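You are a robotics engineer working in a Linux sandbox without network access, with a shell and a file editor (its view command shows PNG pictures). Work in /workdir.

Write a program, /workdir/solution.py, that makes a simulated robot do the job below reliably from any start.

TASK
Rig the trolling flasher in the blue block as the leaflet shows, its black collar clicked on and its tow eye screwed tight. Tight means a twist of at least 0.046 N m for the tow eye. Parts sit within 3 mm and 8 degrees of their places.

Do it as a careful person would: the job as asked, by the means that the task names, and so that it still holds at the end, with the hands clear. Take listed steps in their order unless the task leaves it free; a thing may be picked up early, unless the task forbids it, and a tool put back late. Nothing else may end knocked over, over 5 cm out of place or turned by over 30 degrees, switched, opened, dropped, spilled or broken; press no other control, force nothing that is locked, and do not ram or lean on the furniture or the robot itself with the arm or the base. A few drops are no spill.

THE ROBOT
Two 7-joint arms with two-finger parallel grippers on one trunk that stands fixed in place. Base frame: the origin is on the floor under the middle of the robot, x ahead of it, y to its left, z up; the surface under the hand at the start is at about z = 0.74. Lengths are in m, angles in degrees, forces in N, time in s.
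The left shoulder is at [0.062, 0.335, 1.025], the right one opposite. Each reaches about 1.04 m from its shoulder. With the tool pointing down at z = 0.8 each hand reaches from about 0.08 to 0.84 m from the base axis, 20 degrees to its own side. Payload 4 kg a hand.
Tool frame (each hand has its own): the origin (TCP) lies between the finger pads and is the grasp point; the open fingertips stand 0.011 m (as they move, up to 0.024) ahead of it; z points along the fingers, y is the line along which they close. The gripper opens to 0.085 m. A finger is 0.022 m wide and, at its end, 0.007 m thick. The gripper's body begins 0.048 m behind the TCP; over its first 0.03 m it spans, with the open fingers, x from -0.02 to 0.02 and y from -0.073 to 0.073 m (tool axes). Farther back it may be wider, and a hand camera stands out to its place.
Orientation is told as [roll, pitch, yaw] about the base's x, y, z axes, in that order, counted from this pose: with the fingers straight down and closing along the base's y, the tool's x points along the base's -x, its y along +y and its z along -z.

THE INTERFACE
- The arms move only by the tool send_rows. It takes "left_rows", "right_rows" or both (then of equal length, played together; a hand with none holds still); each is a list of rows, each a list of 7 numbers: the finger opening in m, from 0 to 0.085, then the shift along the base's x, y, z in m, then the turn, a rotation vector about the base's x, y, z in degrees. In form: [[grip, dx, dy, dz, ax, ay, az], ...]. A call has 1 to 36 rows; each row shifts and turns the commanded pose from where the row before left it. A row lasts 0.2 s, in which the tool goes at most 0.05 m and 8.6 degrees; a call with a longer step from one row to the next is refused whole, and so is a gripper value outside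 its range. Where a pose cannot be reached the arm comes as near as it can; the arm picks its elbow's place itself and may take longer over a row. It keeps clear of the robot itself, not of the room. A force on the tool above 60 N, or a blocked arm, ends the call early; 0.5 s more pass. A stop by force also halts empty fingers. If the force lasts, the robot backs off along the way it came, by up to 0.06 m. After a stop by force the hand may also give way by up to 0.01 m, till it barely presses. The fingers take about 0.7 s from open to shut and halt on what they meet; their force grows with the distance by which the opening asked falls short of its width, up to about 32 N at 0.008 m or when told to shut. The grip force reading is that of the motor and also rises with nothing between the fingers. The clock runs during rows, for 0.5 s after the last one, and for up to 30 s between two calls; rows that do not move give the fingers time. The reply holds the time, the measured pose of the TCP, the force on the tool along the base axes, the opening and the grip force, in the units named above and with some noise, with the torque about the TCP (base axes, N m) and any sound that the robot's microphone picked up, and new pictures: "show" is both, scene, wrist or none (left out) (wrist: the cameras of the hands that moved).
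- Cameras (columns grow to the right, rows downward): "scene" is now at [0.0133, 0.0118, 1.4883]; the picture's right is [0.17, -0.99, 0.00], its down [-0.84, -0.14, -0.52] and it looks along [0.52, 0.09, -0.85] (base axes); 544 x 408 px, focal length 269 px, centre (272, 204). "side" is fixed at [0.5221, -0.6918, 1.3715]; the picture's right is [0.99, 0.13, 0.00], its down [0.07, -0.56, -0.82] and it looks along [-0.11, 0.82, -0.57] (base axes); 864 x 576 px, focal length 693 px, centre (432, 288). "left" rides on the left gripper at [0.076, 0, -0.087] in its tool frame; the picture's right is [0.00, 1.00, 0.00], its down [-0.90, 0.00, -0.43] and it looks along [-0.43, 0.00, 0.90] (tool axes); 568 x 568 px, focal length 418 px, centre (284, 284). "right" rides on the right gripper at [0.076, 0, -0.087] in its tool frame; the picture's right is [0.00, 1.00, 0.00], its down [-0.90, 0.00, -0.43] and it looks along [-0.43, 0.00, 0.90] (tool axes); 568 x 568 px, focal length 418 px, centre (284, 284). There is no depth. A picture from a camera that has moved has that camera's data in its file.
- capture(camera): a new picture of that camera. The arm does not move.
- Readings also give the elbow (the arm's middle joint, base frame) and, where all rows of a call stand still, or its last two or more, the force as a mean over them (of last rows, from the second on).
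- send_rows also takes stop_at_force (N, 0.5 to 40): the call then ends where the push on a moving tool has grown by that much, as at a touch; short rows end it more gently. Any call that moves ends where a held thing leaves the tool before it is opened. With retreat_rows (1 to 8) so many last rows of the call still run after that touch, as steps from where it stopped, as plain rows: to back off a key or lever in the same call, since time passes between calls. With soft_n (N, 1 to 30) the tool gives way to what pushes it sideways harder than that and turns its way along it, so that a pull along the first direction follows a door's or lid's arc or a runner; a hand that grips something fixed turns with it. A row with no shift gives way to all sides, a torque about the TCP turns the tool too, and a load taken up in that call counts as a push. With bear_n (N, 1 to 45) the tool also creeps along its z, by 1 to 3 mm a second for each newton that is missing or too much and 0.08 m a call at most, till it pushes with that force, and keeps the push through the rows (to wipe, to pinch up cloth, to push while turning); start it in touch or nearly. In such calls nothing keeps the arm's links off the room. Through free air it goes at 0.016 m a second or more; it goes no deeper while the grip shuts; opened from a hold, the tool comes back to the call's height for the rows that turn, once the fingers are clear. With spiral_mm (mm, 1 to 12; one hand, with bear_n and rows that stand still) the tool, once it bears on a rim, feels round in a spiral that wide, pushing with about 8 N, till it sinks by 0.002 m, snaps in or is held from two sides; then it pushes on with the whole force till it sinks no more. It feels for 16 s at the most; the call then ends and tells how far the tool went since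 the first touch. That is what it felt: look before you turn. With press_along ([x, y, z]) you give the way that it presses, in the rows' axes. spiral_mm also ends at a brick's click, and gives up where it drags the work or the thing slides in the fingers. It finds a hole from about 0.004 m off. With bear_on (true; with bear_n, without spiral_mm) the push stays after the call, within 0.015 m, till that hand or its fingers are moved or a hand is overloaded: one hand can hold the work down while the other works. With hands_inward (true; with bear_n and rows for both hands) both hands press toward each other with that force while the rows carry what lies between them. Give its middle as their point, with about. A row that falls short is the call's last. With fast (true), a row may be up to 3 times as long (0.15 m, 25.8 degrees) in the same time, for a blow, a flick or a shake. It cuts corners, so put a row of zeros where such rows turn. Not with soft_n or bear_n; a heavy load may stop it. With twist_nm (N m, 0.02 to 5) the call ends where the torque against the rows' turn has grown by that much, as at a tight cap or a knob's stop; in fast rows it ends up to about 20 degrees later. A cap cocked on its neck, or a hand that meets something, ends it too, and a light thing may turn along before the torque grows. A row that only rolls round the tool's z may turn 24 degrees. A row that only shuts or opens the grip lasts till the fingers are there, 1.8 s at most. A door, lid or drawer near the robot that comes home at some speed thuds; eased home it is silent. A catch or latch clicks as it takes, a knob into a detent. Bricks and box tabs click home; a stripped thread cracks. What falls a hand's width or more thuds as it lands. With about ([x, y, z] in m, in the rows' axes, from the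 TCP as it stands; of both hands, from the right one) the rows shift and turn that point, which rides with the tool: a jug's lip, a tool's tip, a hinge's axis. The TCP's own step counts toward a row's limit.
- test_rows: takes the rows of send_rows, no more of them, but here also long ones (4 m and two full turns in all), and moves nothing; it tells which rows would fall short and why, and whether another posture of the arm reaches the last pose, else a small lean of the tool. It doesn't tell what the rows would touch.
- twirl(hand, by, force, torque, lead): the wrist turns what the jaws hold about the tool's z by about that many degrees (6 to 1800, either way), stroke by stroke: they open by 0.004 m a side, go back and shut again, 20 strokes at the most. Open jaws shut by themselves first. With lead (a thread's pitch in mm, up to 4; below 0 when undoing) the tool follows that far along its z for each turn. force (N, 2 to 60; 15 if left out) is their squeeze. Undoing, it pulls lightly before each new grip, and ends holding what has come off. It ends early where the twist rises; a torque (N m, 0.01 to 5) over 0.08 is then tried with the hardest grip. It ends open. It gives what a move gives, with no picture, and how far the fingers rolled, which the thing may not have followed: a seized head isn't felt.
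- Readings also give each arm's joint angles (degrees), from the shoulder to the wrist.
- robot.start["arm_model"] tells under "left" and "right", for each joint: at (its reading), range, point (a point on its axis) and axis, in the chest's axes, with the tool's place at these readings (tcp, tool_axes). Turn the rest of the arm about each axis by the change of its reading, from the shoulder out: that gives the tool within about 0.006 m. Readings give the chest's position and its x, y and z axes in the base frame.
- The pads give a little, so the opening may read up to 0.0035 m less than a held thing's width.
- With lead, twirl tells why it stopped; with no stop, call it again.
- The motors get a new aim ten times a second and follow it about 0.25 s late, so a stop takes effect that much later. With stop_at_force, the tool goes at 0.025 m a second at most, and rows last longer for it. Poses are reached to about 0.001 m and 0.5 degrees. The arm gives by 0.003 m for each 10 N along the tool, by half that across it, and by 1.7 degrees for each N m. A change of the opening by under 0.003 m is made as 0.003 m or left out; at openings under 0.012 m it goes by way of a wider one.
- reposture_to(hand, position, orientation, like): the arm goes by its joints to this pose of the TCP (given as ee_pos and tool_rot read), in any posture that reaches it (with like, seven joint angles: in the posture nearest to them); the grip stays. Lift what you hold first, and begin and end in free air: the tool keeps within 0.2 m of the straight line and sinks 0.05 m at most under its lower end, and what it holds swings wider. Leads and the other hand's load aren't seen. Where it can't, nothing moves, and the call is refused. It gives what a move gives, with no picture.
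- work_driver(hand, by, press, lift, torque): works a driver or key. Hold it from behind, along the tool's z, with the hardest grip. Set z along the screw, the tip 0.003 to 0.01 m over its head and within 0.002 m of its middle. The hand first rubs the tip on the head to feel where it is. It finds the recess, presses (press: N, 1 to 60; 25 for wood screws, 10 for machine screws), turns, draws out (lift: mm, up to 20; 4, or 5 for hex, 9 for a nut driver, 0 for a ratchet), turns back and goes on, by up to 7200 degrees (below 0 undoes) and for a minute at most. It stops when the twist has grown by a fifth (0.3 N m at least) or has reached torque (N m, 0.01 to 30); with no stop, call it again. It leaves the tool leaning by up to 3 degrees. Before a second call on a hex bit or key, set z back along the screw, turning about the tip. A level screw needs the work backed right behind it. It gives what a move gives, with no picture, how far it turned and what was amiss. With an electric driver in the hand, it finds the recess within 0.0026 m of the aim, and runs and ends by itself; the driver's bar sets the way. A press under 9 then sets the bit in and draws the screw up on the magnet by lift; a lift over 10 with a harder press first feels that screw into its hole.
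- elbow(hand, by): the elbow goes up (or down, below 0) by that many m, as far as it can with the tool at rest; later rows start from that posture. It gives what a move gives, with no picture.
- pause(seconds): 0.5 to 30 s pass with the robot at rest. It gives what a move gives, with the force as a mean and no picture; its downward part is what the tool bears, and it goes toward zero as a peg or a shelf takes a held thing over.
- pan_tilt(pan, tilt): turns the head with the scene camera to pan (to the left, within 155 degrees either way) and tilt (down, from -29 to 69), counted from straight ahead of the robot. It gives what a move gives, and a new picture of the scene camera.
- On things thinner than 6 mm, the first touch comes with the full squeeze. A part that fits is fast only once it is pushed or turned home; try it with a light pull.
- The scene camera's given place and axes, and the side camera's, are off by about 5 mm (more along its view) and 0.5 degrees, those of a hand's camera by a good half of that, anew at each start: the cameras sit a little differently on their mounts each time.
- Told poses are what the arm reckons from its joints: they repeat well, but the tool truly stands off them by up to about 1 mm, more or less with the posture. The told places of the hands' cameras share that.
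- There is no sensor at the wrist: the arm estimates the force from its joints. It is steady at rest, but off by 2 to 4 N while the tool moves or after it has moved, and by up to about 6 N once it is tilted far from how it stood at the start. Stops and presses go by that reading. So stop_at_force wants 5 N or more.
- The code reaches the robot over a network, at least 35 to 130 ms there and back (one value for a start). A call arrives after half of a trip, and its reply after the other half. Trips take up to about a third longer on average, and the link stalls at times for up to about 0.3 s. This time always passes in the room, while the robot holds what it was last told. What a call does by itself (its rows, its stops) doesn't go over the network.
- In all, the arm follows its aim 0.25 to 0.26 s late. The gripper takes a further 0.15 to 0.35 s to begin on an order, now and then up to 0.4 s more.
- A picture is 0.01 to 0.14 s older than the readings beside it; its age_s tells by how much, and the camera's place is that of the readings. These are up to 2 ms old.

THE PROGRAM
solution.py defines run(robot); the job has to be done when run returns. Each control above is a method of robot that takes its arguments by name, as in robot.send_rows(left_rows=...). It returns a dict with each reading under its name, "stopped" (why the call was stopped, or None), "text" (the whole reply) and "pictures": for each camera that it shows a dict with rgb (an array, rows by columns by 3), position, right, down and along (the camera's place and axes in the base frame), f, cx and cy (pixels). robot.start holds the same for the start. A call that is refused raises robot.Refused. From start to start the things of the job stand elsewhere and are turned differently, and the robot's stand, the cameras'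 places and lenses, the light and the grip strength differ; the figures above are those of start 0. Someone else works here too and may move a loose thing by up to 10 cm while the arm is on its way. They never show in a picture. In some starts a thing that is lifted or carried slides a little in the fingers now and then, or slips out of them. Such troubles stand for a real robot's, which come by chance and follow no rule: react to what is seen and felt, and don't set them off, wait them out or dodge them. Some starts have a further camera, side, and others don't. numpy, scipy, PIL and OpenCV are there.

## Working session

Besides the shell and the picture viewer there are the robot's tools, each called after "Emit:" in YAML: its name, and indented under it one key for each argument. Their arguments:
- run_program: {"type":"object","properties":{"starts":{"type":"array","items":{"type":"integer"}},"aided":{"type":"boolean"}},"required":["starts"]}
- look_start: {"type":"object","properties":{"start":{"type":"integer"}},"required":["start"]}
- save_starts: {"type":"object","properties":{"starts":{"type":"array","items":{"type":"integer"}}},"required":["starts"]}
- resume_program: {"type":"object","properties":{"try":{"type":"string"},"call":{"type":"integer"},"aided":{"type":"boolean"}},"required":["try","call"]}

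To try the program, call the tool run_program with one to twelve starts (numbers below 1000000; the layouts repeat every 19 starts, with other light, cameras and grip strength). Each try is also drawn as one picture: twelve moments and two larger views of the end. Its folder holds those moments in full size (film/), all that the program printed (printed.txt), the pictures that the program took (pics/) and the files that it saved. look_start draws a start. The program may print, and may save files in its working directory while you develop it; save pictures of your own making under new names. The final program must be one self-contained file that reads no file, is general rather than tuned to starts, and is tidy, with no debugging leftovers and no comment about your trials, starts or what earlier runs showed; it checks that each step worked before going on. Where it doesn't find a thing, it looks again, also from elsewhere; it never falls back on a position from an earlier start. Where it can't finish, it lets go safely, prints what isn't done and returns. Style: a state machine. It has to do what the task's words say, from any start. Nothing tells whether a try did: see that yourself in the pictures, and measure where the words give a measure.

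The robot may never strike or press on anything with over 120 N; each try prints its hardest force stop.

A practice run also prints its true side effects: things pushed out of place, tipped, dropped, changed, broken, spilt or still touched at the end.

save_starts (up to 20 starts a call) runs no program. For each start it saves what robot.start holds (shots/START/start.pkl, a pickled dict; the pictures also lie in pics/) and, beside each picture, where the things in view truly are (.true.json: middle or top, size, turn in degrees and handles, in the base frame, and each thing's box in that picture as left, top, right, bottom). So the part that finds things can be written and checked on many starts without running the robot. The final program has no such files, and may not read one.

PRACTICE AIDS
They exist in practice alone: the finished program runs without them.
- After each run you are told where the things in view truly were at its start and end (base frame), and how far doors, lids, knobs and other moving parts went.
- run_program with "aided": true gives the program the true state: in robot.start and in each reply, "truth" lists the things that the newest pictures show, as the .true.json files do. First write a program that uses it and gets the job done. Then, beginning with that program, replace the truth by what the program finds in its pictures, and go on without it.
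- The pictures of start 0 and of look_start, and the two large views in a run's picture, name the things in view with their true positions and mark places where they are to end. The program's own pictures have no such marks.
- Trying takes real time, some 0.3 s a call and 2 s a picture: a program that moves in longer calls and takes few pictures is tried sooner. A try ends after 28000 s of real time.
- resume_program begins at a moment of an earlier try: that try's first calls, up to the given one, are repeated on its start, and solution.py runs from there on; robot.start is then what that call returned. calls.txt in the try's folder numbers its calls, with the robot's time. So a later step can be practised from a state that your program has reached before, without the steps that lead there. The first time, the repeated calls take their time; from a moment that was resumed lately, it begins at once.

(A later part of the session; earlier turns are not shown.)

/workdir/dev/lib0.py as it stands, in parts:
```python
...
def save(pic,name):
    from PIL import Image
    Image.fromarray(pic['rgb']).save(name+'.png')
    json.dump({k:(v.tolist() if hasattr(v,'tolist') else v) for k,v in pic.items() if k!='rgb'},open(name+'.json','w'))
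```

View /tmp/m.png

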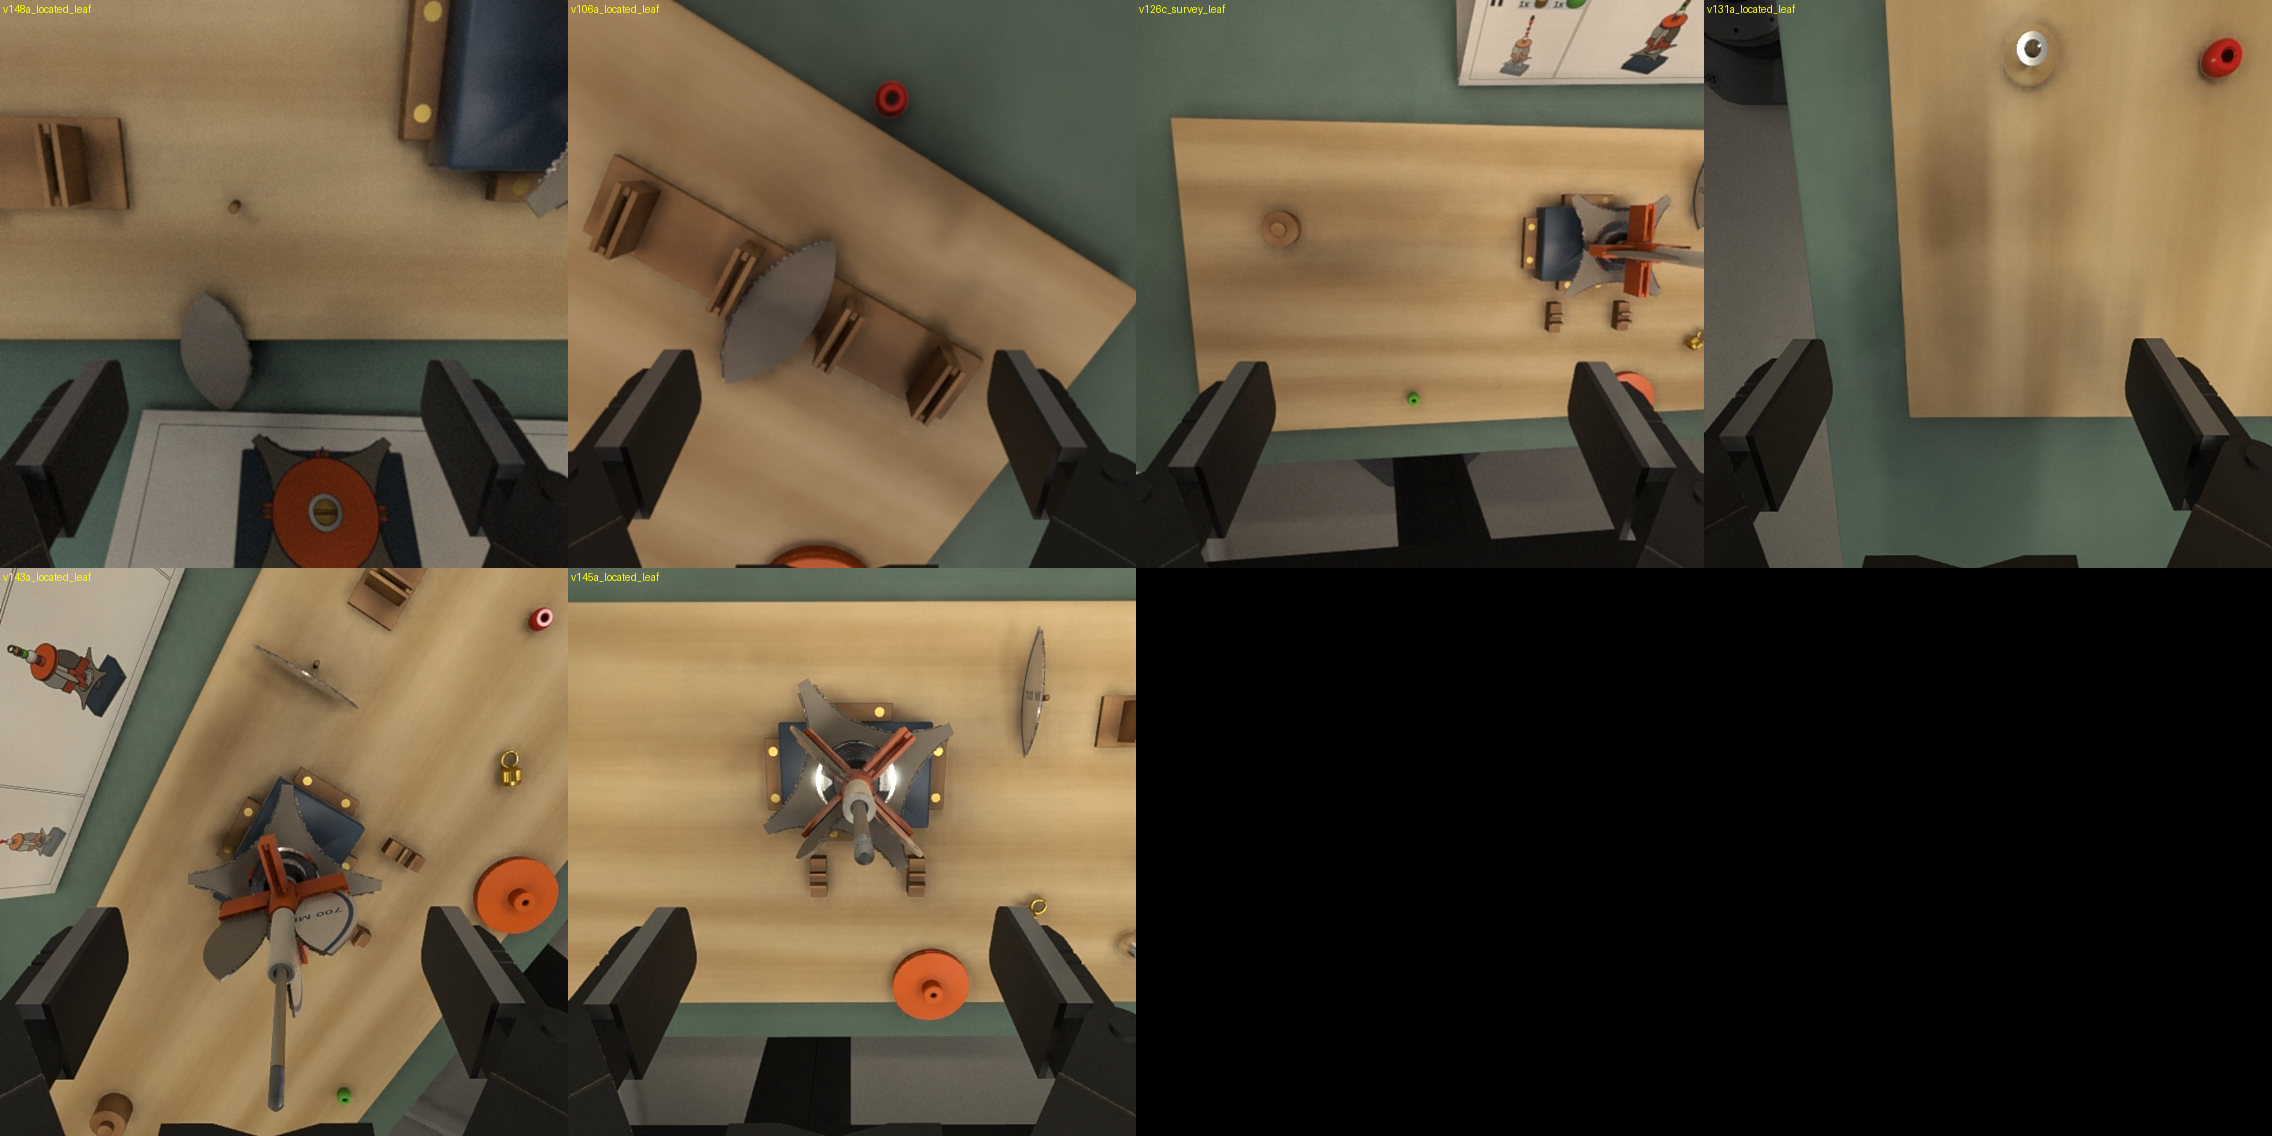

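```bash
cd /workdir; for s in 75 76; do echo == $s; awk '/dropped on purpose/{c++} c>=1' runs/023_start$s/log.txt | grep -a -A300 "survey leaf" | grep -av "kept\|== ck.*\(next_part\|approach\|recover\|take\)\|over leaf\|rotor\|rigged\|  in \|  led" | cut -c1-165 | head -48; done
```

```text
== 75
#097 survey leaf [0.5503 0.011  0.7585] lean 90.0 yaw 119.8  share 0.837 
#098 located leaf [ 0.5099 -0.1712  0.8351] lean 0.3 yaw 0.0 d [0.1 0.2 0.8] rot [-0.  -0.3  2.1] share 0.728 TRUE err [-0.9 -1.2  1.1] tilt 1 yaw 0.0
    shut r t 931.0 [ 0.5107 -0.1713  0.8521] [ 0 -8] F [-1.6, 0.1, 0.2] o 0.0012 [-0.3 -0.1 -0.4]  
== ck 406 slot_leaf 10 leaf t 932.8
    turned 3 r t 960.5 [0.4724 0.0388 0.9338] [-105   -8] F [-1.0, 0.3, -0.1] o 0.0012   
#102 located leaf [ 0.5099 -0.1261  0.835 ] lean 0.2 yaw 0.2 d [ 0.  -0.1  0.4] rot [-0.  -0.2  3. ] share 0.717 TRUE err [-1.  -1.1  1. ] tilt 1 yaw 0.0
    shut r t 984.3 [ 0.5104 -0.1258  0.8519] [ 0 -8] F [-1.9, 1.0, -0.2] o 0.0012 [-0.6  0.3 -0.5]  
== ck 431 slot_leaf 11 leaf t 986.1
    turned 44 r t 1010.0 [0.4585 0.0476 0.9333] [-150   -8] F [-0.6, 0.8, 0.4] o 0.0012   
#106 located leaf [0.5499 0.0092 0.7593] lean 90.0 yaw -61.9 d [-0.3 -1.8  0.8] rot [-157.5  -87.2   -0. ] share 0.859 TRUE err [-0.5 -1.   0.3] tilt 90 yaw -61.0
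== ck 448 slide_part 12 leaf t 1027.0
    touch r t 1074.9 [ 0.5262 -0.01    0.7848] [-62 -38] F [-1.9, -0.1, 1.5] o 0.0304 [0.  0.  0.3] stopped in row 13 (right hand): the forc 
#107 located leaf [ 0.4988 -0.078   0.7613] lean 90.0 yaw -61.5 d [3.3 3.3 3.3] rot [0.  0.  0.3] share 0.774 TRUE err [ 0.4 -0.3  2.3] tilt 90 yaw -61.0
== ck 461 slide_part 12 leaf t 1092.6
    touch r t 1117.1 [ 0.4727 -0.0925  0.7828] [-62   0] F [-2.2, -0.4, 5.1] o 0.03 [ 0.3 -0.2 -1.9]  
#108 located leaf [ 0.2814 -0.0456  0.7604] lean 90.0 yaw 38.4 d [19.8 35.6  2.4] rot [ -0.   -0.  -51.6] share 0.824 TRUE err [ 0.  -0.1  1.4] tilt 90 yaw 38.0
#109 located leaf [ 0.2808 -0.0456  0.7607] lean 90.0 yaw 38.5 d [-0.6  0.   0.4] rot [0.  0.  0.1] share 0.721 TRUE err [-0.5 -0.1  1.7] tilt 90 yaw 38.0
== ck 480 slide_part 12 leaf t 1163.6
    touch r t 1183.7 [ 0.2991 -0.0693  0.7829] [39  0] F [-1.9, -0.7, 4.3] o 0.0304 [-0.4 -0.2 -1.3]  
#110 located leaf [ 0.2723 -0.0471  0.7604] lean 90.0 yaw 50.8 d [10.8 13.   2.4] rot [ -0.   -0.  -39.2] share 0.800 TRUE err [-0.5 -0.1  1.4] tilt 90 yaw 50.0
== ck 492 slide_part 12 leaf t 1203.2
    touch r t 1226.2 [ 0.2955 -0.066   0.7828] [51  0] F [-2.0, 0.0, 0.6] o 0.03 [-0.   0.1 -1. ] stopped in row 13 (right hand): the forc 
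#111 located leaf [ 0.2686 -0.0505  0.7604] lean 90.0 yaw 62.2 d [7.  9.7 2.4] rot [ -0.   -0.  -27.8] share 0.808 TRUE err [-0.9 -0.5  1.4] tilt 90 yaw 61.0
== ck 506 slide_part 12 leaf t 1243.0
    touch r t 1260.4 [ 0.2948 -0.0647  0.783 ] [62  0] F [-2.5, -0.3, 1.1] o 0.03 [-0.3 -0.2 -0.8] stopped in row 13 (right hand): the forc 
#112 located leaf [ 0.2644 -0.0558  0.7601] lean 90.0 yaw 78.9 d [2.8 4.4 2.1] rot [ -0.   -0.  -11.1] share 0.809 TRUE err [-0.2 -0.5  1.1] tilt 90 yaw 78.0
    shut r t 1286.5 [ 0.2633 -0.056   0.7765] [169 -13] F [0.4, -0.8, 0.4] o 0.0 [ 0.1 -0.5 -0.3]  
!! Step 13: the leaf is not between the fingers.
== ck 525 survey 12 leaf t 1291.7
#119 survey leaf [ 0.3107 -0.0617  0.7594] lean 90.0 yaw -108.1  share 0.837 
#120 located leaf [ 0.3113 -0.0607  0.7589] lean 90.0 yaw 71.0 d [ 0.6  1.  -0.4] rot [-170.6   57.3    0. ] share 0.825 TRUE err [-0.3 -0.5 -0.1] tilt 90 yaw 71.0
== ck 549 slide_part 12 leaf t 1350.8
    touch r t 1370.8 [ 0.3399 -0.0704  0.783 ] [71  0] F [-1.2, -0.8, 2.4] o 0.0296 [0.2 0.1 0.6] stopped in row 11 (right hand): the forc 
#121 located leaf [ 0.2685 -0.0599  0.7603] lean 90.0 yaw 85.9 d [7.  0.2 2.3] rot [-0. -0. -4.] share 0.830 TRUE err [-0.6 -1.1  1.3] tilt 90 yaw 85.0
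    shut r t 1396.8 [ 0.2652 -0.0595  0.7763] [176 -13] F [-1.3, -1.1, -0.4] o 0.0 [-0.2  0.2 -0.8]  
!! Step 13: the leaf is not between the fingers.
== ck 568 survey 12 leaf t 1401.8
#128 survey leaf [ 0.3191 -0.0814  0.7585] lean 90.0 yaw -139.2  share 0.830 
#129 located leaf [ 0.3211 -0.0812  0.7592] lean 90.0 yaw 38.9 d [2.  0.3 0.7] rot [-115.3  138.2    0. ] share 0.848 TRUE err [-0.  -0.5  0.2] tilt 90 yaw 39.0
== ck 588 slide_part 12 leaf t 1457.7
    touch r t 1477.0 [ 0.3404 -0.104   0.7831] [39  0] F [-0.9, 0.8, 2.1] o 0.0296 [0.4 0.5 0.5] stopped in row 13 (right hand): the forc 
!! Step 13: the leaf does not come to lie as it should.
== ck 599 survey 12 leaf t 1490.9
#136 located leaf [ 0.2701 -0.0904  0.7605] lean 90.0 yaw 68.3 d [ 8.6 11.8  2.5] rot [ -0.   -0.  -21.6] share 0.829 TRUE err [-1.  -0.5  1.5] tilt 90 yaw 67.0
== ck 621 slide_part 12 leaf t 1544.8
    touch r t 1561.5 [ 0.2985 -0.1012  0.783 ] [68  0] F [-0.8, -0.8, 0.8] o 0.0304 [ 0.5  0.3 -1. ] stopped in row 13 (right hand): the forc 
#137 located leaf [ 0.2639 -0.0963  0.7607] lean 90.0 yaw 81.4 d [2.4 5.9 2.7] rot [ 0.  -0.  -8.6] share 0.848 TRUE err [-0.4 -0.8  1.7] tilt 90 yaw 81.0
    shut r t 1586.8 [ 0.263  -0.0965  0.7774] [171 -13] F [-0.7, 0.4, 0.7] o 0.0 [ 0.2 -0.4  0. ]  
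== 76
#129 survey leaf [ 0.6079 -0.0436  0.7772] lean 84.2 yaw 1.4  share 0.596 
#130 located leaf [ 0.6083 -0.0441  0.7787] lean 83.8 yaw 0.3 d [ 0.4 -0.5  1.5] rot [-0.1 -0.4 -0.4] share 0.702 TRUE err [-0.5 -0.8  2.4] tilt 84 yaw -1.0
== ck 427 slide_part 12 leaf t 1034.7
    touch r t 1054.0 [ 0.5789 -0.0433  0.8109] [-90   0] F [1.7, 0.4, 0.2] o 0.0299 [ 0.4  0.5 -3.6]  
#131 located leaf [ 0.5907 -0.031   0.7599] lean 90.0 yaw -83.0 d [ 24.5  -2.4 -13.6] rot [-89.9  -5.    6. ] share 0.835 TRUE err [-0.1  1.3  0.9] tilt 90 yaw -84.0
#132 located leaf [ 0.5908 -0.0323  0.7613] lean 90.0 yaw -84.7 d [ 0.1 -1.3  1.5] rot [ 0.   0.  -1.7] share 0.799 TRUE err [-0.   0.9  2.3] tilt 90 yaw -84.0
== ck 443 slide_part 12 leaf t 1077.1
    touch r t 1107.6 [ 0.561 -0.035  0.782] [-84   0] F [1.4, 0.7, 0.6] o 0.0304 [ 0.   0.1 -2.8]  
#133 located leaf [ 0.3125 -0.0602  0.7604] lean 90.0 yaw 88.5 d [ 1.6 -0.2  2.4] rot [-0.  -0.  -1.5] share 0.798 TRUE err [-2.5  0.   1.4] tilt 90 yaw 88.0
    shut r t 1163.7 [ 0.3151 -0.0603  0.777 ] [178 -13] F [-0.8, 0.5, 0.8] o 0.0273 [-0.3 -0.1  0. ]  
== ck 469 put_back 12 leaf t 1165.5
    [STOP 471] stopped (right hand): the held thing left the tool; the commanded pose is now the measured one [0.061, 0.3361, 1.446] [0.1551, -0.2392, 1.4241]
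    [471 t=1168.6] ['heard: thud']
!! Step 13: the leaf slipped from the fingers.
== ck 473 survey 12 leaf t 1171.5
#139 survey leaf [ 0.4122 -0.1215  0.7595] lean 90.0 yaw 106.6  share 0.848 
#140 located leaf [ 0.4113 -0.123   0.7603] lean 90.0 yaw -75.6 d [-0.9 -1.5  0.9] rot [173.5  48.    0. ] share 0.759 TRUE err [-0.7  0.6  1.3] tilt 90 yaw -75.0
== ck 494 slide_part 12 leaf t 1227.5
    touch r t 1244.6 [ 0.3824 -0.1301  0.782 ] [-75   0] F [-0.1, 0.2, 5.5] o 0.0304 [ 0.1  0.3 -1.8]  
#141 located leaf [ 0.312  -0.0947  0.7596] lean 90.0 yaw 79.6 d [1.1 7.3 1.6] rot [ -0.   -0.  -10.4] share 0.846 TRUE err [-2.5 -0.2  0.6] tilt 90 yaw 79.0
    shut r t 1294.2 [ 0.3129 -0.0948  0.7768] [169 -13] F [1.8, 0.5, 0.4] o 0.026 [0.  0.1 0.6]  
== ck 515 put_back 12 leaf t 1296.0
    [STOP 517] stopped (right hand): the held thing left the tool; the commanded pose is now the measured one [0.0609, 0.336, 1.446] [0.1799, -0.284, 1.425]
    [517 t=1299.2] ['heard: thud']
!! Step 13: the leaf slipped from the fingers.
== ck 519 survey 12 leaf t 1302.1
#147 survey leaf [ 0.4574 -0.1525  0.7584] lean 90.0 yaw 77.3  share 0.864 
#148 located leaf [ 0.4    -0.1385  0.7584] lean 90.0 yaw 75.9 d [-57.3  14.    0. ] rot [ 41.7 175.1  -0. ] share 0.850 TRUE err [-0.9  0.2 -0.6] tilt 90 yaw 76.0
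== ck 542 slide_part 12 leaf t 1353.6
    touch r t 1376.0 [ 0.429  -0.1459  0.782 ] [76  0] F [1.8, 1.3, 1.8] o 0.0299 [-0.1 -0.1  0.1] stopped in row 13 (right hand): the forc 
#149 located leaf [ 0.3136 -0.0816  0.7591] lean 90.0 yaw 90.2 d [ 2.7 -0.6  1.1] rot [-0.  -0.   0.2] share 0.773 TRUE err [-0.4  0.5  0.1] tilt 90 yaw 90.0
    shut r t 1410.6 [ 0.3164 -0.0813  0.7758] [-180  -13] F [1.4, 0.0, 1.4] o 0.0281 [-0.1  0.2  0.2]  
== ck 563 put_back 12 leaf t 1412.4
    [STOP 565] stopped (right hand): the held thing left the tool; the commanded pose is now the measured one [0.061, 0.3349, 1.4461] [0.253, -0.2489, 1.39]
!! Step 13: the leaf slipped from the fingers.
== ck 567 survey 12 leaf t 1419.4
#155 survey leaf [ 0.3576 -0.1718  0.758 ] lean 90.0 yaw -172.8  share 0.854 
#156 located leaf [ 0.3594 -0.1729  0.7583] lean 90.0 yaw 5.4 d [ 1.7 -1.   0.2] rot [-19.9 178.9   0. ] share 0.865 TRUE err [-0.8  1.3 -0.7] tilt 90 yaw 5.0
== ck 587 slide_part 12 leaf t 1472.7
    touch r t 1495.4 [ 0.3624 -0.202   0.7823] [-174    0] F [1.2, 0.2, 1.7] o 0.0304 [0.2 0.7 0.6] stopped in row 12 (right hand): the forc 
!! Step 13: the leaf does not come to lie as it should.
== ck 603 survey 12 leaf t 1529.2
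#163 located leaf [ 0.3639 -0.3443  0.7607] lean 90.0 yaw 177.9 d [-1.5 -1.5  2.7] rot [ 0.   0.  -2.1] share 0.774 TRUE err [-0.  -1.3  1.7] tilt 90 yaw 179.0
    shut r t 1585.2 [ 0.3641 -0.3433  0.7729] [-92 -28] F [1.6, 0.0, 0.3] o 0.0281 [ 0.2 -0.1  0.2]  
== ck 631 put_back 12 leaf t 1587.0
#164 held leaf [ 0.008  -0.0003  0.0098] lean 117.6 yaw 89.9 d [ 1.4 -0.3 -0.5] rot [-0.4 -0.5 -0.2] share 0.896 TRUE err [-0.9 -1.7  2.6] tilt 2 yaw 0.0
#168 located leaf [ 0.5589 -0.1248  0.8343] lean 0.6 yaw 1.2 d [-0.3  0.1 -0.1] rot [-0.  -0.3  0.7] share 0.721 TRUE err [-1.8  0.2  0.3] tilt 1 yaw 1.0
    shut r t 1639.7 [ 0.5597 -0.1246  0.8517] [ 1 -7] F [1.0, 0.2, 0.6] o 0.0013 [-0.2  0.1  0.1]  
```

```bash
cd /workdir; for s in 78 79; do echo == $s; awk '/dropped on purpose/{c++} c>=1' runs/023_start$s/log.txt | grep -av "kept\|== ck.*\(next_part\|approach\|recover\|take\)\|over leaf\|rotor\|rigged\|  in \|  led" | cut -c1-165 | head -30; done
```

```text
== 78
!! Step 5: dropped on purpose.
== ck 168 survey 4 disc star t 414.0
#082 survey disc star [0.5055 0.163  0.7605] lean 0.0 yaw 1.5  share 0.676 
#083 located disc star [0.5063 0.1624 0.759 ] lean 0.0 yaw 0.5 d [ 0.8 -0.6 -1.5] rot [-0. -0. -1.] share 0.402 TRUE err [ 42.3 -59.6  -0.2] tilt 0 yaw -89.0
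== ck 192 slide_part 4 disc star t 474.4
    touch l t 500.6 [0.5061 0.1622 0.7821] [30  0] F [-0.5, -0.4, 2.6] o 0.0304 [-0.2 -0.2 -0.6] stopped in row 13 (left hand): the force 
#084 located disc star [0.7168 0.0485 0.7559] lean 5.7 yaw 37.1 d [  88.9 -104.1   -1.9] rot [-1.5 -5.6 37. ] share 0.116 TRUE err [ 209.9 -145.5   -3.3] tilt 0 yaw 
!! Step 5: the disc star is not where it was.
== ck 209 survey 4 disc star t 531.0
#098 survey disc star [0.5068 0.1933 0.76  ] lean 0.0 yaw 31.4  share 0.669 
#099 located disc star [0.5064 0.1927 0.7594] lean 0.0 yaw 31.1 d [-0.4 -0.6 -0.5] rot [ 0.  -0.  -0.3] share 0.681 TRUE err [-0.6 -1.3  0.2] tilt 0 yaw -58.0
== ck 229 slide_part 4 disc star t 586.7
    touch l t 611.2 [0.5067 0.1924 0.7822] [0 0] F [0.1, -0.6, 1.9] o 0.0304 [ 0.3 -0.3 -0.8] stopped in row 13 (left hand): the force 
#100 located disc star [0.2458 0.1782 0.7403] lean 0.0 yaw 24.0 d [-96.2 -19.7 -17.5] rot [-0.   0.  24.1] share 0.311 TRUE err [-121.2  -15.8  -18.9] tilt 0 yaw -84
!! Step 5: the disc star is not where it was.
== ck 244 survey 4 disc star t 647.3
#114 survey disc star [0.3676 0.1932 0.7594] lean 0.0 yaw 5.5  share 0.642 
#115 located disc star [0.3675 0.1924 0.7598] lean 0.0 yaw 5.4 d [-0.1 -0.8  0.4] rot [-0.  -0.  -0.2] share 0.612 TRUE err [ 0.5 -1.6  0.6] tilt 0 yaw -84.0
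== ck 265 slide_part 4 disc star t 702.4
    touch l t 721.3 [0.3674 0.1923 0.7822] [45  0] F [-0.2, -0.5, 2.4] o 0.0304 [-0.1 -0.1 -1.2] stopped in row 13 (left hand): the force 
#116 located disc star [0.3487 0.1936 0.7583] lean 0.0 yaw 0.6 d [ 6.8 -4.3  0.5] rot [0.  0.  0.6] share 0.604 TRUE err [-0.3 -1.4 -0.9] tilt 0 yaw -89.0
    shut l t 758.8 [0.3294 0.1939 0.7721] [-179   35] F [0.5, 0.9, 1.1] o 0.0611 [-0.2  0.5 -0.4]  
!! Step 5: the disc star is not between the fingers.
    [285 t=763.7] ['heard: thud']
== ck 285 survey 4 disc star t 763.7
    [286 t=770.6] ['heard: thud']
#131 survey disc star [ 0.5382 -0.0087  0.7779] lean 0.0 yaw 24.7  share 0.156 
#145 survey disc star [ 0.5381 -0.0087  0.7779] lean 0.0 yaw 24.9  share 0.157 
!! Step 5: the disc star is not to be seen.
== ck 322 survey 4 disc star t 859.6
== 79
!! Step 5: dropped on purpose.
== ck 150 survey 4 disc star t 361.8
#065 survey disc star [0.5389 0.1995 0.7773] lean 0.0 yaw -0.0  share 0.734 
#066 located disc star [0.5389 0.2003 0.7785] lean 0.0 yaw 89.6 d [-0.   0.8  1.2] rot [ 0.  -0.  89.7] share 0.627 TRUE err [-0.1  0.3 -0.7] tilt 0 yaw -90.0
    shut r t 437.8 [0.5321 0.2005 0.7934] [ 0 52] F [-3.8, -0.9, 3.0] o 0.06 [0.2 0.2 0.9]  
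== ck 179 thread 4 disc star t 439.5
#067 shaft rod [ 0.5188 -0.0896  0.9863] lean 1.4 yaw 90.1 d [-5.2  1.1 -0.1] rot [-0.3 -1.4  0. ] share 0.834 TRUE err [-1.5 -0.2  1.9] tilt 1 yaw 90.0
    settled r t 454.3 [ 0.5117 -0.0897  1.0058] [ 0 53] F [-3.0, 0.3, -0.6] o 0.06 [ 0.4 -0.2  0.1]  
    lowered to 209.0: 0.4 short r t 457.4 [ 0.5111 -0.0896  0.9881] [ 0 53] F [-3.4, 0.5, -0.4] o 0.06   
#068 entered disc star [ 0.5182 -0.0897  0.9733] lean 1.2 yaw 90.0  share 0.000 TRUE err [-0.8  0.3 -0.9] tilt 1 yaw -90.0
== ck 190 seat 4 disc star t 458.4
    lowered to 77.2: -0.7 short r t 464.3 [ 0.5137 -0.0896  0.8552] [ 0 53] F [-2.9, 0.0, 1.0] o 0.06   
    lowered to 54.2: 3.5 short r t 473.4 [ 0.5157 -0.0897  0.8364] [ 0 53] F [-2.1, -0.5, 0.2] o 0.06  stopped in row 15 (right hand): the forc 
== ck 196 draw_back 4 disc star t 474.9
#070 located collar [0.4621 0.3034 0.7452] lean 0.0 yaw 5.2 d [0.5 0.1 1.1] rot [ 0.  -0.   5.1] share 0.790 
    shut l t 506.2 [0.4616 0.3121 0.7651] [-85   0] F [-1.1, 0.4, 0.8] o 0.0255 [ 0.3  0.2 -0.6]  
#071 slid collar [0.0087 0.     0.0199] lean 178.8 yaw -90.1 d [-0.  0.  0.] rot [-0.  1.  0.] share 0.921 
#072 held collar [0.0087 0.     0.02  ] lean 179.0 yaw -90.1 d [-0.1  0.   0.1] rot [-0.   0.8  0. ] share 0.923 
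== ck 211 set_down 5 collar t 508.0
    set down l t 516.5 [0.4044 0.0217 0.7836] [-93  -2] F [0.1, 2.3, 4.3] o 0.0255 [0.  0.  0.6]  
#073 located collar [0.4041 0.0142 0.7627] lean 0.0 yaw 3.5 d [0.1 0.5 0.5] rot [0.  0.  6.1] share 0.666 
    shut l t 544.0 [0.4067 0.0253 0.7824] [-101   52] F [-0.7, 0.4, -0.4] o 0.0261 [ 0.3 -0.2 -0.4]  
#074 slid collar [-0.0085  0.0001  0.0208] lean 127.7 yaw -99.2 d [ 0.1  0.1 -0.3] rot [-0.  -0.2 -0. ] share 0.926 
#075 held collar [-0.0085  0.0001  0.0209] lean 127.8 yaw -99.3 d [-0.   0.1 -0.2] rot [-0.  -0.1 -0. ] share 0.937 
== ck 227 thread 5 collar t 545.7
#076 shaft rod [ 0.5199 -0.0891  0.9864] lean 1.2 yaw 90.1 d [-4.1  1.6 -0. ] rot [-0.4 -1.1 -0. ] share 0.942 TRUE err [-0.9  0.1  1.9] tilt 1 yaw 90.0
#077 slid collar [-0.0082  0.0001  0.0205] lean 126.8 yaw -99.1 d [ 0.4  0.  -0.4] rot [-0. -1. -0.] share 0.863 
#078 held collar [-0.0082  0.0001  0.0206] lean 126.9 yaw -99.1 d [ 0.3  0.  -0.3] rot [-0.  -0.9 -0.1] share 0.853 
    settled l t 556.4 [ 0.5185 -0.0775  1.0138] [-85  54] F [0.4, 1.9, -1.3] o 0.0261 [ 0.3 -0.1  0.4]  
    lowered to 209.0: -0.1 short l t 559.6 [ 0.5182 -0.0774  0.9953] [-85  54] F [0.2, 1.9, -0.9] o 0.0261   
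```

```bash
cd /workdir; awk '/nose cone slipped/{c++} c>=1' runs/023_start69/log.txt | grep -av "kept\|== ck.*\(next_part\|approach\|recover\|take\|survey\)\|slid \|rotor\|rigged\|  in \|  led" | cut -c1-165 | head -64
```

```text
!! Step 16: the nose cone slipped from the fingers.
#146 survey nose cone [ 0.317  -0.1432  0.7608] lean 0.0 yaw -0.1  share 0.717 
#147 located nose cone [ 0.3157 -0.1402  0.7612] lean 0.0 yaw -0.1 d [-1.3  3.   0.3] rot [-0. -0. -0.] share 0.476 TRUE err [-2.3  1.8 -0.9] tilt 121 yaw 100.0
    shut l t 1286.0 [ 0.3159 -0.1289  0.7815] [-90  52] F [-1.6, 1.5, 0.8] o 0.0152 [ 0.2 -0.5 -0.2]  
!! Step 16: the nose cone is not between the fingers.
#151 located nose cone [ 0.3175 -0.145   0.7669] lean 105.6 yaw -43.9 d [ 1.8 -4.8  5.8] rot [-110.3   52.6   81.8] share 0.513 TRUE err [-0.8  1.  -2.1] tilt 90 yaw
#152 located nose cone [ 0.3167 -0.1432  0.7631] lean 0.0 yaw -0.1 d [-0.7  1.9 -3.8] rot [110.3 -52.6 -81.8] share 0.462 TRUE err [ 0.7 -0.2 -1. ] tilt 90 yaw 91.0
#153 located nose cone [ 0.3183 -0.1442  0.7611] lean 0.0 yaw -0.1 d [ 1.6 -1.  -2.1] rot [ 0. -0. -0.] share 0.561 TRUE err [ 2.3 -1.2 -3. ] tilt 90 yaw 91.0
    shut r t 1384.2 [ 0.3247 -0.1551  0.7816] [120  52] F [-0.9, 2.5, 2.0] o 0.0152 [ 0.5 -0.7 -0.1]  
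!! Step 16: the nose cone is not between the fingers.
#157 located nose cone [ 0.3145 -0.1447  0.7669] lean 113.6 yaw -144.4 d [-3.8 -0.6  5.8] rot [-38.7 108.9  28.4] share 0.545 TRUE err [ 0.1 -0.4 -2.7] tilt 90 yaw 1
#158 located nose cone [ 0.3154 -0.1399  0.76  ] lean 0.0 yaw -0.1 d [ 1.   4.8 -6.9] rot [  38.7 -108.9  -28.4] share 0.500 TRUE err [-1.6  2.1 -4.1] tilt 90 yaw 12
#159 located nose cone [ 0.3183 -0.1442  0.7651] lean 98.6 yaw -40.1 d [ 2.9 -4.3  5.1] rot [-115.4   38.4   99.6] share 0.555 TRUE err [-1.8  0.1 -3.5] tilt 90 yaw 
#160 located nose cone [ 0.3148 -0.1439  0.7675] lean 93.8 yaw 145.6 d [-3.5  0.3  2.4] rot [   6.5    6.4 -119.1] share 0.533 TRUE err [ 1.3 -0.2 -0.7] tilt 90 yaw 
#161 located nose cone [ 0.3149 -0.142   0.7684] lean 121.4 yaw 89.3 d [0.1 1.9 0.9] rot [  10.1   33.7 -116.8] share 0.484 TRUE err [-2.6 -3.2 -1.6] tilt 90 yaw 121
#162 located nose cone [ 0.3118 -0.1394  0.7621] lean 0.0 yaw -0.1 d [-3.   2.5 -6.3] rot [-96.7 -89.9  57.3] share 0.523 TRUE err [-5.2  2.6 -2. ] tilt 90 yaw 121.0
#163 located nose cone [ 0.3133 -0.1452  0.7661] lean 101.4 yaw -130.5 d [ 1.5 -5.8  4. ] rot [-32.3  97.1  22.1] share 0.548 TRUE err [-0.5 -1.  -2.7] tilt 90 yaw 1
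#164 located nose cone [ 0.3176 -0.1418  0.7609] lean 0.0 yaw -0.1 d [ 4.2  3.4 -5.2] rot [ 32.3 -97.1 -22.1] share 0.529 TRUE err [ 0.6  0.2 -3.2] tilt 90 yaw 121.0
#165 located nose cone [ 0.3134 -0.1451  0.7665] lean 103.6 yaw -141.1 d [-4.1 -3.3  5.6] rot [-31.3  99.8  23.1] share 0.555 TRUE err [-0.4 -1.  -2.4] tilt 90 yaw 1
#166 located nose cone [ 0.3131 -0.1437  0.7669] lean 111.5 yaw 34.3 d [-0.4  1.4  0.4] rot [ -7.1 -11.9 163.6] share 0.514 TRUE err [-7.4 -2.7 -2.6] tilt 90 yaw 121
#167 located nose cone [ 0.3185 -0.14    0.7615] lean 0.0 yaw -0.1 d [ 5.4  3.6 -5.3] rot [-141.7  -28.7   98.1] share 0.619 TRUE err [ 1.5  2.  -2.6] tilt 90 yaw 12
!! Step 16: the nose cone does not come to lie as it should.
#171 located nose cone [ 0.3121 -0.1422  0.7666] lean 113.5 yaw -156.0 d [-6.4 -2.1  5. ] rot [-23.1 111.6  14.9] share 0.568 TRUE err [-1.6  1.2 -3. ] tilt 90 yaw 1
#172 located nose cone [ 0.3114 -0.1421  0.7665] lean 116.9 yaw -156.0 d [-0.7  0.  -0.1] rot [-1.5  3.1 -0.2] share 0.582 TRUE err [-2.4  1.2 -3.3] tilt 90 yaw 121.
    shut l t 1673.9 [ 0.3265 -0.1355  0.7804] [-157   58] F [-3.5, 1.0, 1.3] o 0.0204 [ 0.1  0.3 -0.4]  
#174 held nose cone [-0.0039  0.0003  0.0193] lean 100.5 yaw -177.1 d [-0.8  0.3 -2.1] rot [ 0.1 20.7 -0.4] share 0.570 TRUE err [-0.7 -0.7 -4.1] tilt 91 yaw 118.0
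== ck 674 set_down 15 nose cone t 1675.8
    set down l t 1698.1 [0.5139 0.2026 0.7851] [-67  38] F [-0.3, 0.9, 1.7] o 0.02 [ 0.6 -0.1 -0.9]  
#175 located nose cone [0.517  0.1999 0.7662] lean 126.5 yaw -79.4 d [-0.   5.5 -1.9] rot [-11.5   3.4  -2.8] share 0.577 TRUE err [ 1.7 -2.3 -2.1] tilt 121 yaw -135
    shut l t 1740.5 [0.5127 0.2088 0.7853] [116 -38] F [-0.6, 0.3, 1.8] o 0.02 [-0.1  0.1  0.9]  
#177 held nose cone [ 0.0033 -0.0001  0.0199] lean 96.8 yaw -54.4 d [-0.6 -0.1 -1.3] rot [-0.   5.4 -0.3] share 0.814 TRUE err [ 1.4 -2.1 -0.4] tilt 122 yaw -134.0
== ck 694 set_down 15 nose cone t 1742.2
    set down l t 1758.6 [0.5116 0.2356 0.7819] [39 50] F [-1.6, -0.9, 1.4] o 0.02 [-0.1 -1.3  0.2]  
#178 located nose cone [0.5195 0.2408 0.7605] lean 0.0 yaw -0.1 d [-7.1 -7.2 -1.1] rot [  0.   -0.  -48.9] share 0.821 TRUE err [-0.5 -0.2 -1.6] tilt 0 yaw 109.0
    shut l t 1786.0 [0.5113 0.2326 0.7815] [45 52] F [-2.1, 0.1, 0.4] o 0.0192 [0.2 0.1 0.5]  
#180 held nose cone [-0.0083  0.0001  0.0223] lean 128.9 yaw 58.1 d [1.1 0.1 0.1] rot [-0.1  0.8 -0.1] share 0.710 TRUE err [ 0.4  0.2 -1.1] tilt 1 yaw 112.0
== ck 715 thread 15 nose cone t 1787.8
#181 shaft rod [0.4798 0.0603 0.9859] lean 1.2 yaw 90.0 d [ 4.3 -1.  -0.1] rot [ 0.3  1.2 -0. ] share 0.690 TRUE err [-0.5  0.8  1.4] tilt 1 yaw -90.0
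#183 held nose cone [-0.0083  0.      0.0221] lean 128.1 yaw 58.3 d [-0.1 -0.1 -0.1] rot [-0.2 -0.7 -0.3] share 0.828 TRUE err [-0.3  0.6 -0.8] tilt 2 yaw 72.0
    settled l t 1799.9 [0.4683 0.0591 1.014 ] [ 5 51] F [-1.3, -0.3, 1.8] o 0.0192 [-0.1  0.3 -0. ]  
    lowered to 209.0: -0.6 short l t 1803.1 [0.4686 0.0588 0.9954] [ 5 51] F [-1.5, -0.3, 0.6] o 0.0192   
#184 entered nose cone [0.4804 0.0601 0.975 ] lean 1.1 yaw -40.0  share 0.000 TRUE err [-0.5  0.1 -1.1] tilt 1 yaw 72.0
== ck 724 seat 15 nose cone t 1804.0
    lowered to 205.2: 0.3 short l t 1804.8 [0.4687 0.0587 0.9925] [ 5 51] F [-2.2, 0.0, 0.6] o 0.0192   
    lowered to 182.2: 3.4 short l t 1810.5 [0.4687 0.0585 0.9725] [ 5 51] F [-2.5, 0.0, 1.2] o 0.0192  stopped in row 20 (left hand): the force 
== ck 728 draw_back 15 nose cone t 1812.1
#186 located green bead [0.4077 0.3015 0.7628] lean 0.0 yaw -0.1 d [-0.1  1.2 -0.8] rot [-0. -0. -0.] share 0.789 TRUE err [-0.3  0.5 -0.2] tilt 0 yaw 24.0
    shut l t 1849.2 [0.4046 0.3133 0.7819] [-75  52] F [-2.0, 0.9, 2.6] o 0.0133 [-0.   0.4 -0.2]  
#188 held green bead [-0.0071  0.      0.0211] lean 127.1 yaw -80.7 d [ 0.4  0.  -0.3] rot [-0. -1. -0.] share 0.730 TRUE err [0.3 0.8 0.7] tilt 0 yaw 24.0
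== ck 742 thread 16 green bead t 1851.0
#189 shaft rod [0.4806 0.0596 0.986 ] lean 1.5 yaw 90.0 d [ 5.1 -1.7 -0. ] rot [0.5 1.4 0. ] share 0.665 TRUE err [-0.1  0.5  1.5] tilt 1 yaw -90.0
#191 held green bead [-0.0069  0.0001  0.0208] lean 126.3 yaw -80.8 d [ 0.2  0.  -0.3] rot [ 0.1 -0.8  0.1] share 0.770 TRUE err [0.1 1.2 1. ] tilt 1 yaw 25.0
    settled l t 1859.8 [0.4787 0.0713 1.0128] [-75  53] F [-0.9, 0.5, 3.0] o 0.0133 [ 0.4 -0.3 -0.2]  
    lowered to 209.0: -0.2 short l t 1862.8 [0.4782 0.0715 0.9948] [-75  53] F [-1.5, 0.4, 1.8] o 0.0133   
#192 entered green bead [0.4809 0.0594 0.9767] lean 1.6 yaw -0.0  share 0.000 TRUE err [-0.1  0.4  0.7] tilt 2 yaw 25.0
== ck 749 seat 16 green bead t 1863.7
    lowered to 197.2: 4.4 short l t 1867.2 [0.4784 0.0717 0.9876] [-75  53] F [-1.2, 0.0, 3.8] o 0.0133  stopped in row 10 (left hand): the force 
== ck 752 draw_back 16 green bead t 1868.8
#194 located tow eye [ 0.3956 -0.0598  0.7654] lean 92.2 yaw 78.7 d [0.3 0.6 0.9] rot [-0.3 -2.3 -0.8] share 0.767 
    shut l t 1912.0 [ 0.4048 -0.0614  0.785 ] [-11 -16] F [-1.1, 1.3, -0.2] o 0.0127 [ 0.1  0.3 -0. ]  
#196 held tow eye [-0.0033  0.      0.0214] lean 104.0 yaw -89.8 d [ 0.3  0.  -0. ] rot [ 0.   0.3 -0.1] share 0.751 
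== ck 767 set_down 17 tow eye t 1913.7
    set down l t 1935.6 [0.5196 0.2321 0.7807] [-105   62] F [-2.5, 1.3, 6.9] o 0.0127 [-0.2 -0.6  1.2]  
#197 located tow eye [0.5152 0.2172 0.7652] lean 0.0 yaw -9.8 d [0.4 3.  0.2] rot [-0. -0.  7.] share 0.790 
```

```bash
cd /workdir; python3 dev/show.py 23:69 147?_located 151?_located 153?_located 167?_located 172?_located 175?_located -c 6 -s 250 -z 1.2; cp /tmp/m.png /tmp/m1.png; python3 dev/show.py 23:78 083?_loc 099?_loc 115?_loc 116?_loc -c 4 -s 375 -z 1.6; python3 - <<'E'
from PIL import Image
a,b=Image.open('/tmp/m1.png'),Image.open('/tmp/m.png')
c=Image.new('RGB',(1500,a.height+b.height));c.paste(a,(0,0));c.paste(b,(0,a.height));c.save('/tmp/m.png')
E
grep -n "CONE\b" src/c_shapes.py; grep -a -A14 "ck 229 slide_part" runs/023_start78/log.txt | cut -c1-150
```

```text
208:CONE = Shape(Round([(9.5, 0), (10, 0.5), (10, 6), (5.5, 15)], BORE), face=Shape(Round([(5.5, 13), (5.5, 15)], BORE)))
== ck 229 slide_part 4 disc star t 586.7
    touch l t 611.2 [0.5067 0.1924 0.7822] [0 0] F [0.1, -0.6, 1.9] o 0.0304 [ 0.3 -0.3 -0.8] stopped in row 13 (left hand): the force 
    led l t 618.8 [0.4025 0.1954 0.7827] [-20   0] F [1.4, -1.0, 3.9] o 0.0304 [ 0.7 -0.6  0.6]  
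    led l t 622.6 [0.3426 0.1978 0.7822] [-31   0] F [1.5, 0.2, 6.6] o 0.0304 [ 0.6 -0.1 -0.5]  
== ck 238 approach 4 disc star t 624.6
#100 located disc star [0.2458 0.1782 0.7403] lean 0.0 yaw 24.0 d [-96.2 -19.7 -17.5] rot [-0.   0.  24.1] share 0.311 TRUE err [-121.2  -15.8  -18.9]
!! Step 5: the disc star is not where it was.
== ck 242 recover 4 disc star t 637.8
== ck 244 survey 4 disc star t 647.3
#101 kept leaf hood [ 0.3755 -0.3274  0.7724] lean 0.0 yaw -6.3  share 0.820 TRUE err [-0.5  0.6  0.4] tilt 0 yaw 177.0
#102 kept leaf carrier [0.3953 0.3201 0.785 ] lean 0.0 yaw 75.9  share 0.785 TRUE err [ 0.3  0.1 -1. ] tilt 0 yaw -103.0
#103 kept red bead [0.3215 0.1114 0.7469] lean 88.4 yaw 88.3  share 0.671 TRUE err [-0.5  0.4  1.9] tilt 0 yaw -58.0
#104 kept red bead [ 0.4178 -0.0296  0.7645] lean 0.0 yaw -0.1  share 0.624 TRUE err [-0.2  0.4  1.5] tilt 0 yaw -165.0
#105 kept green bead [ 0.4057 -0.1344  0.7626] lean 0.0 yaw -0.0  share 0.794 TRUE err [-0.3  0.6 -0.4] tilt 0 yaw 108.0
#106 kept collar [0.3999 0.0444 0.7635] lean 0.0 yaw -0.3  share 0.688 
```

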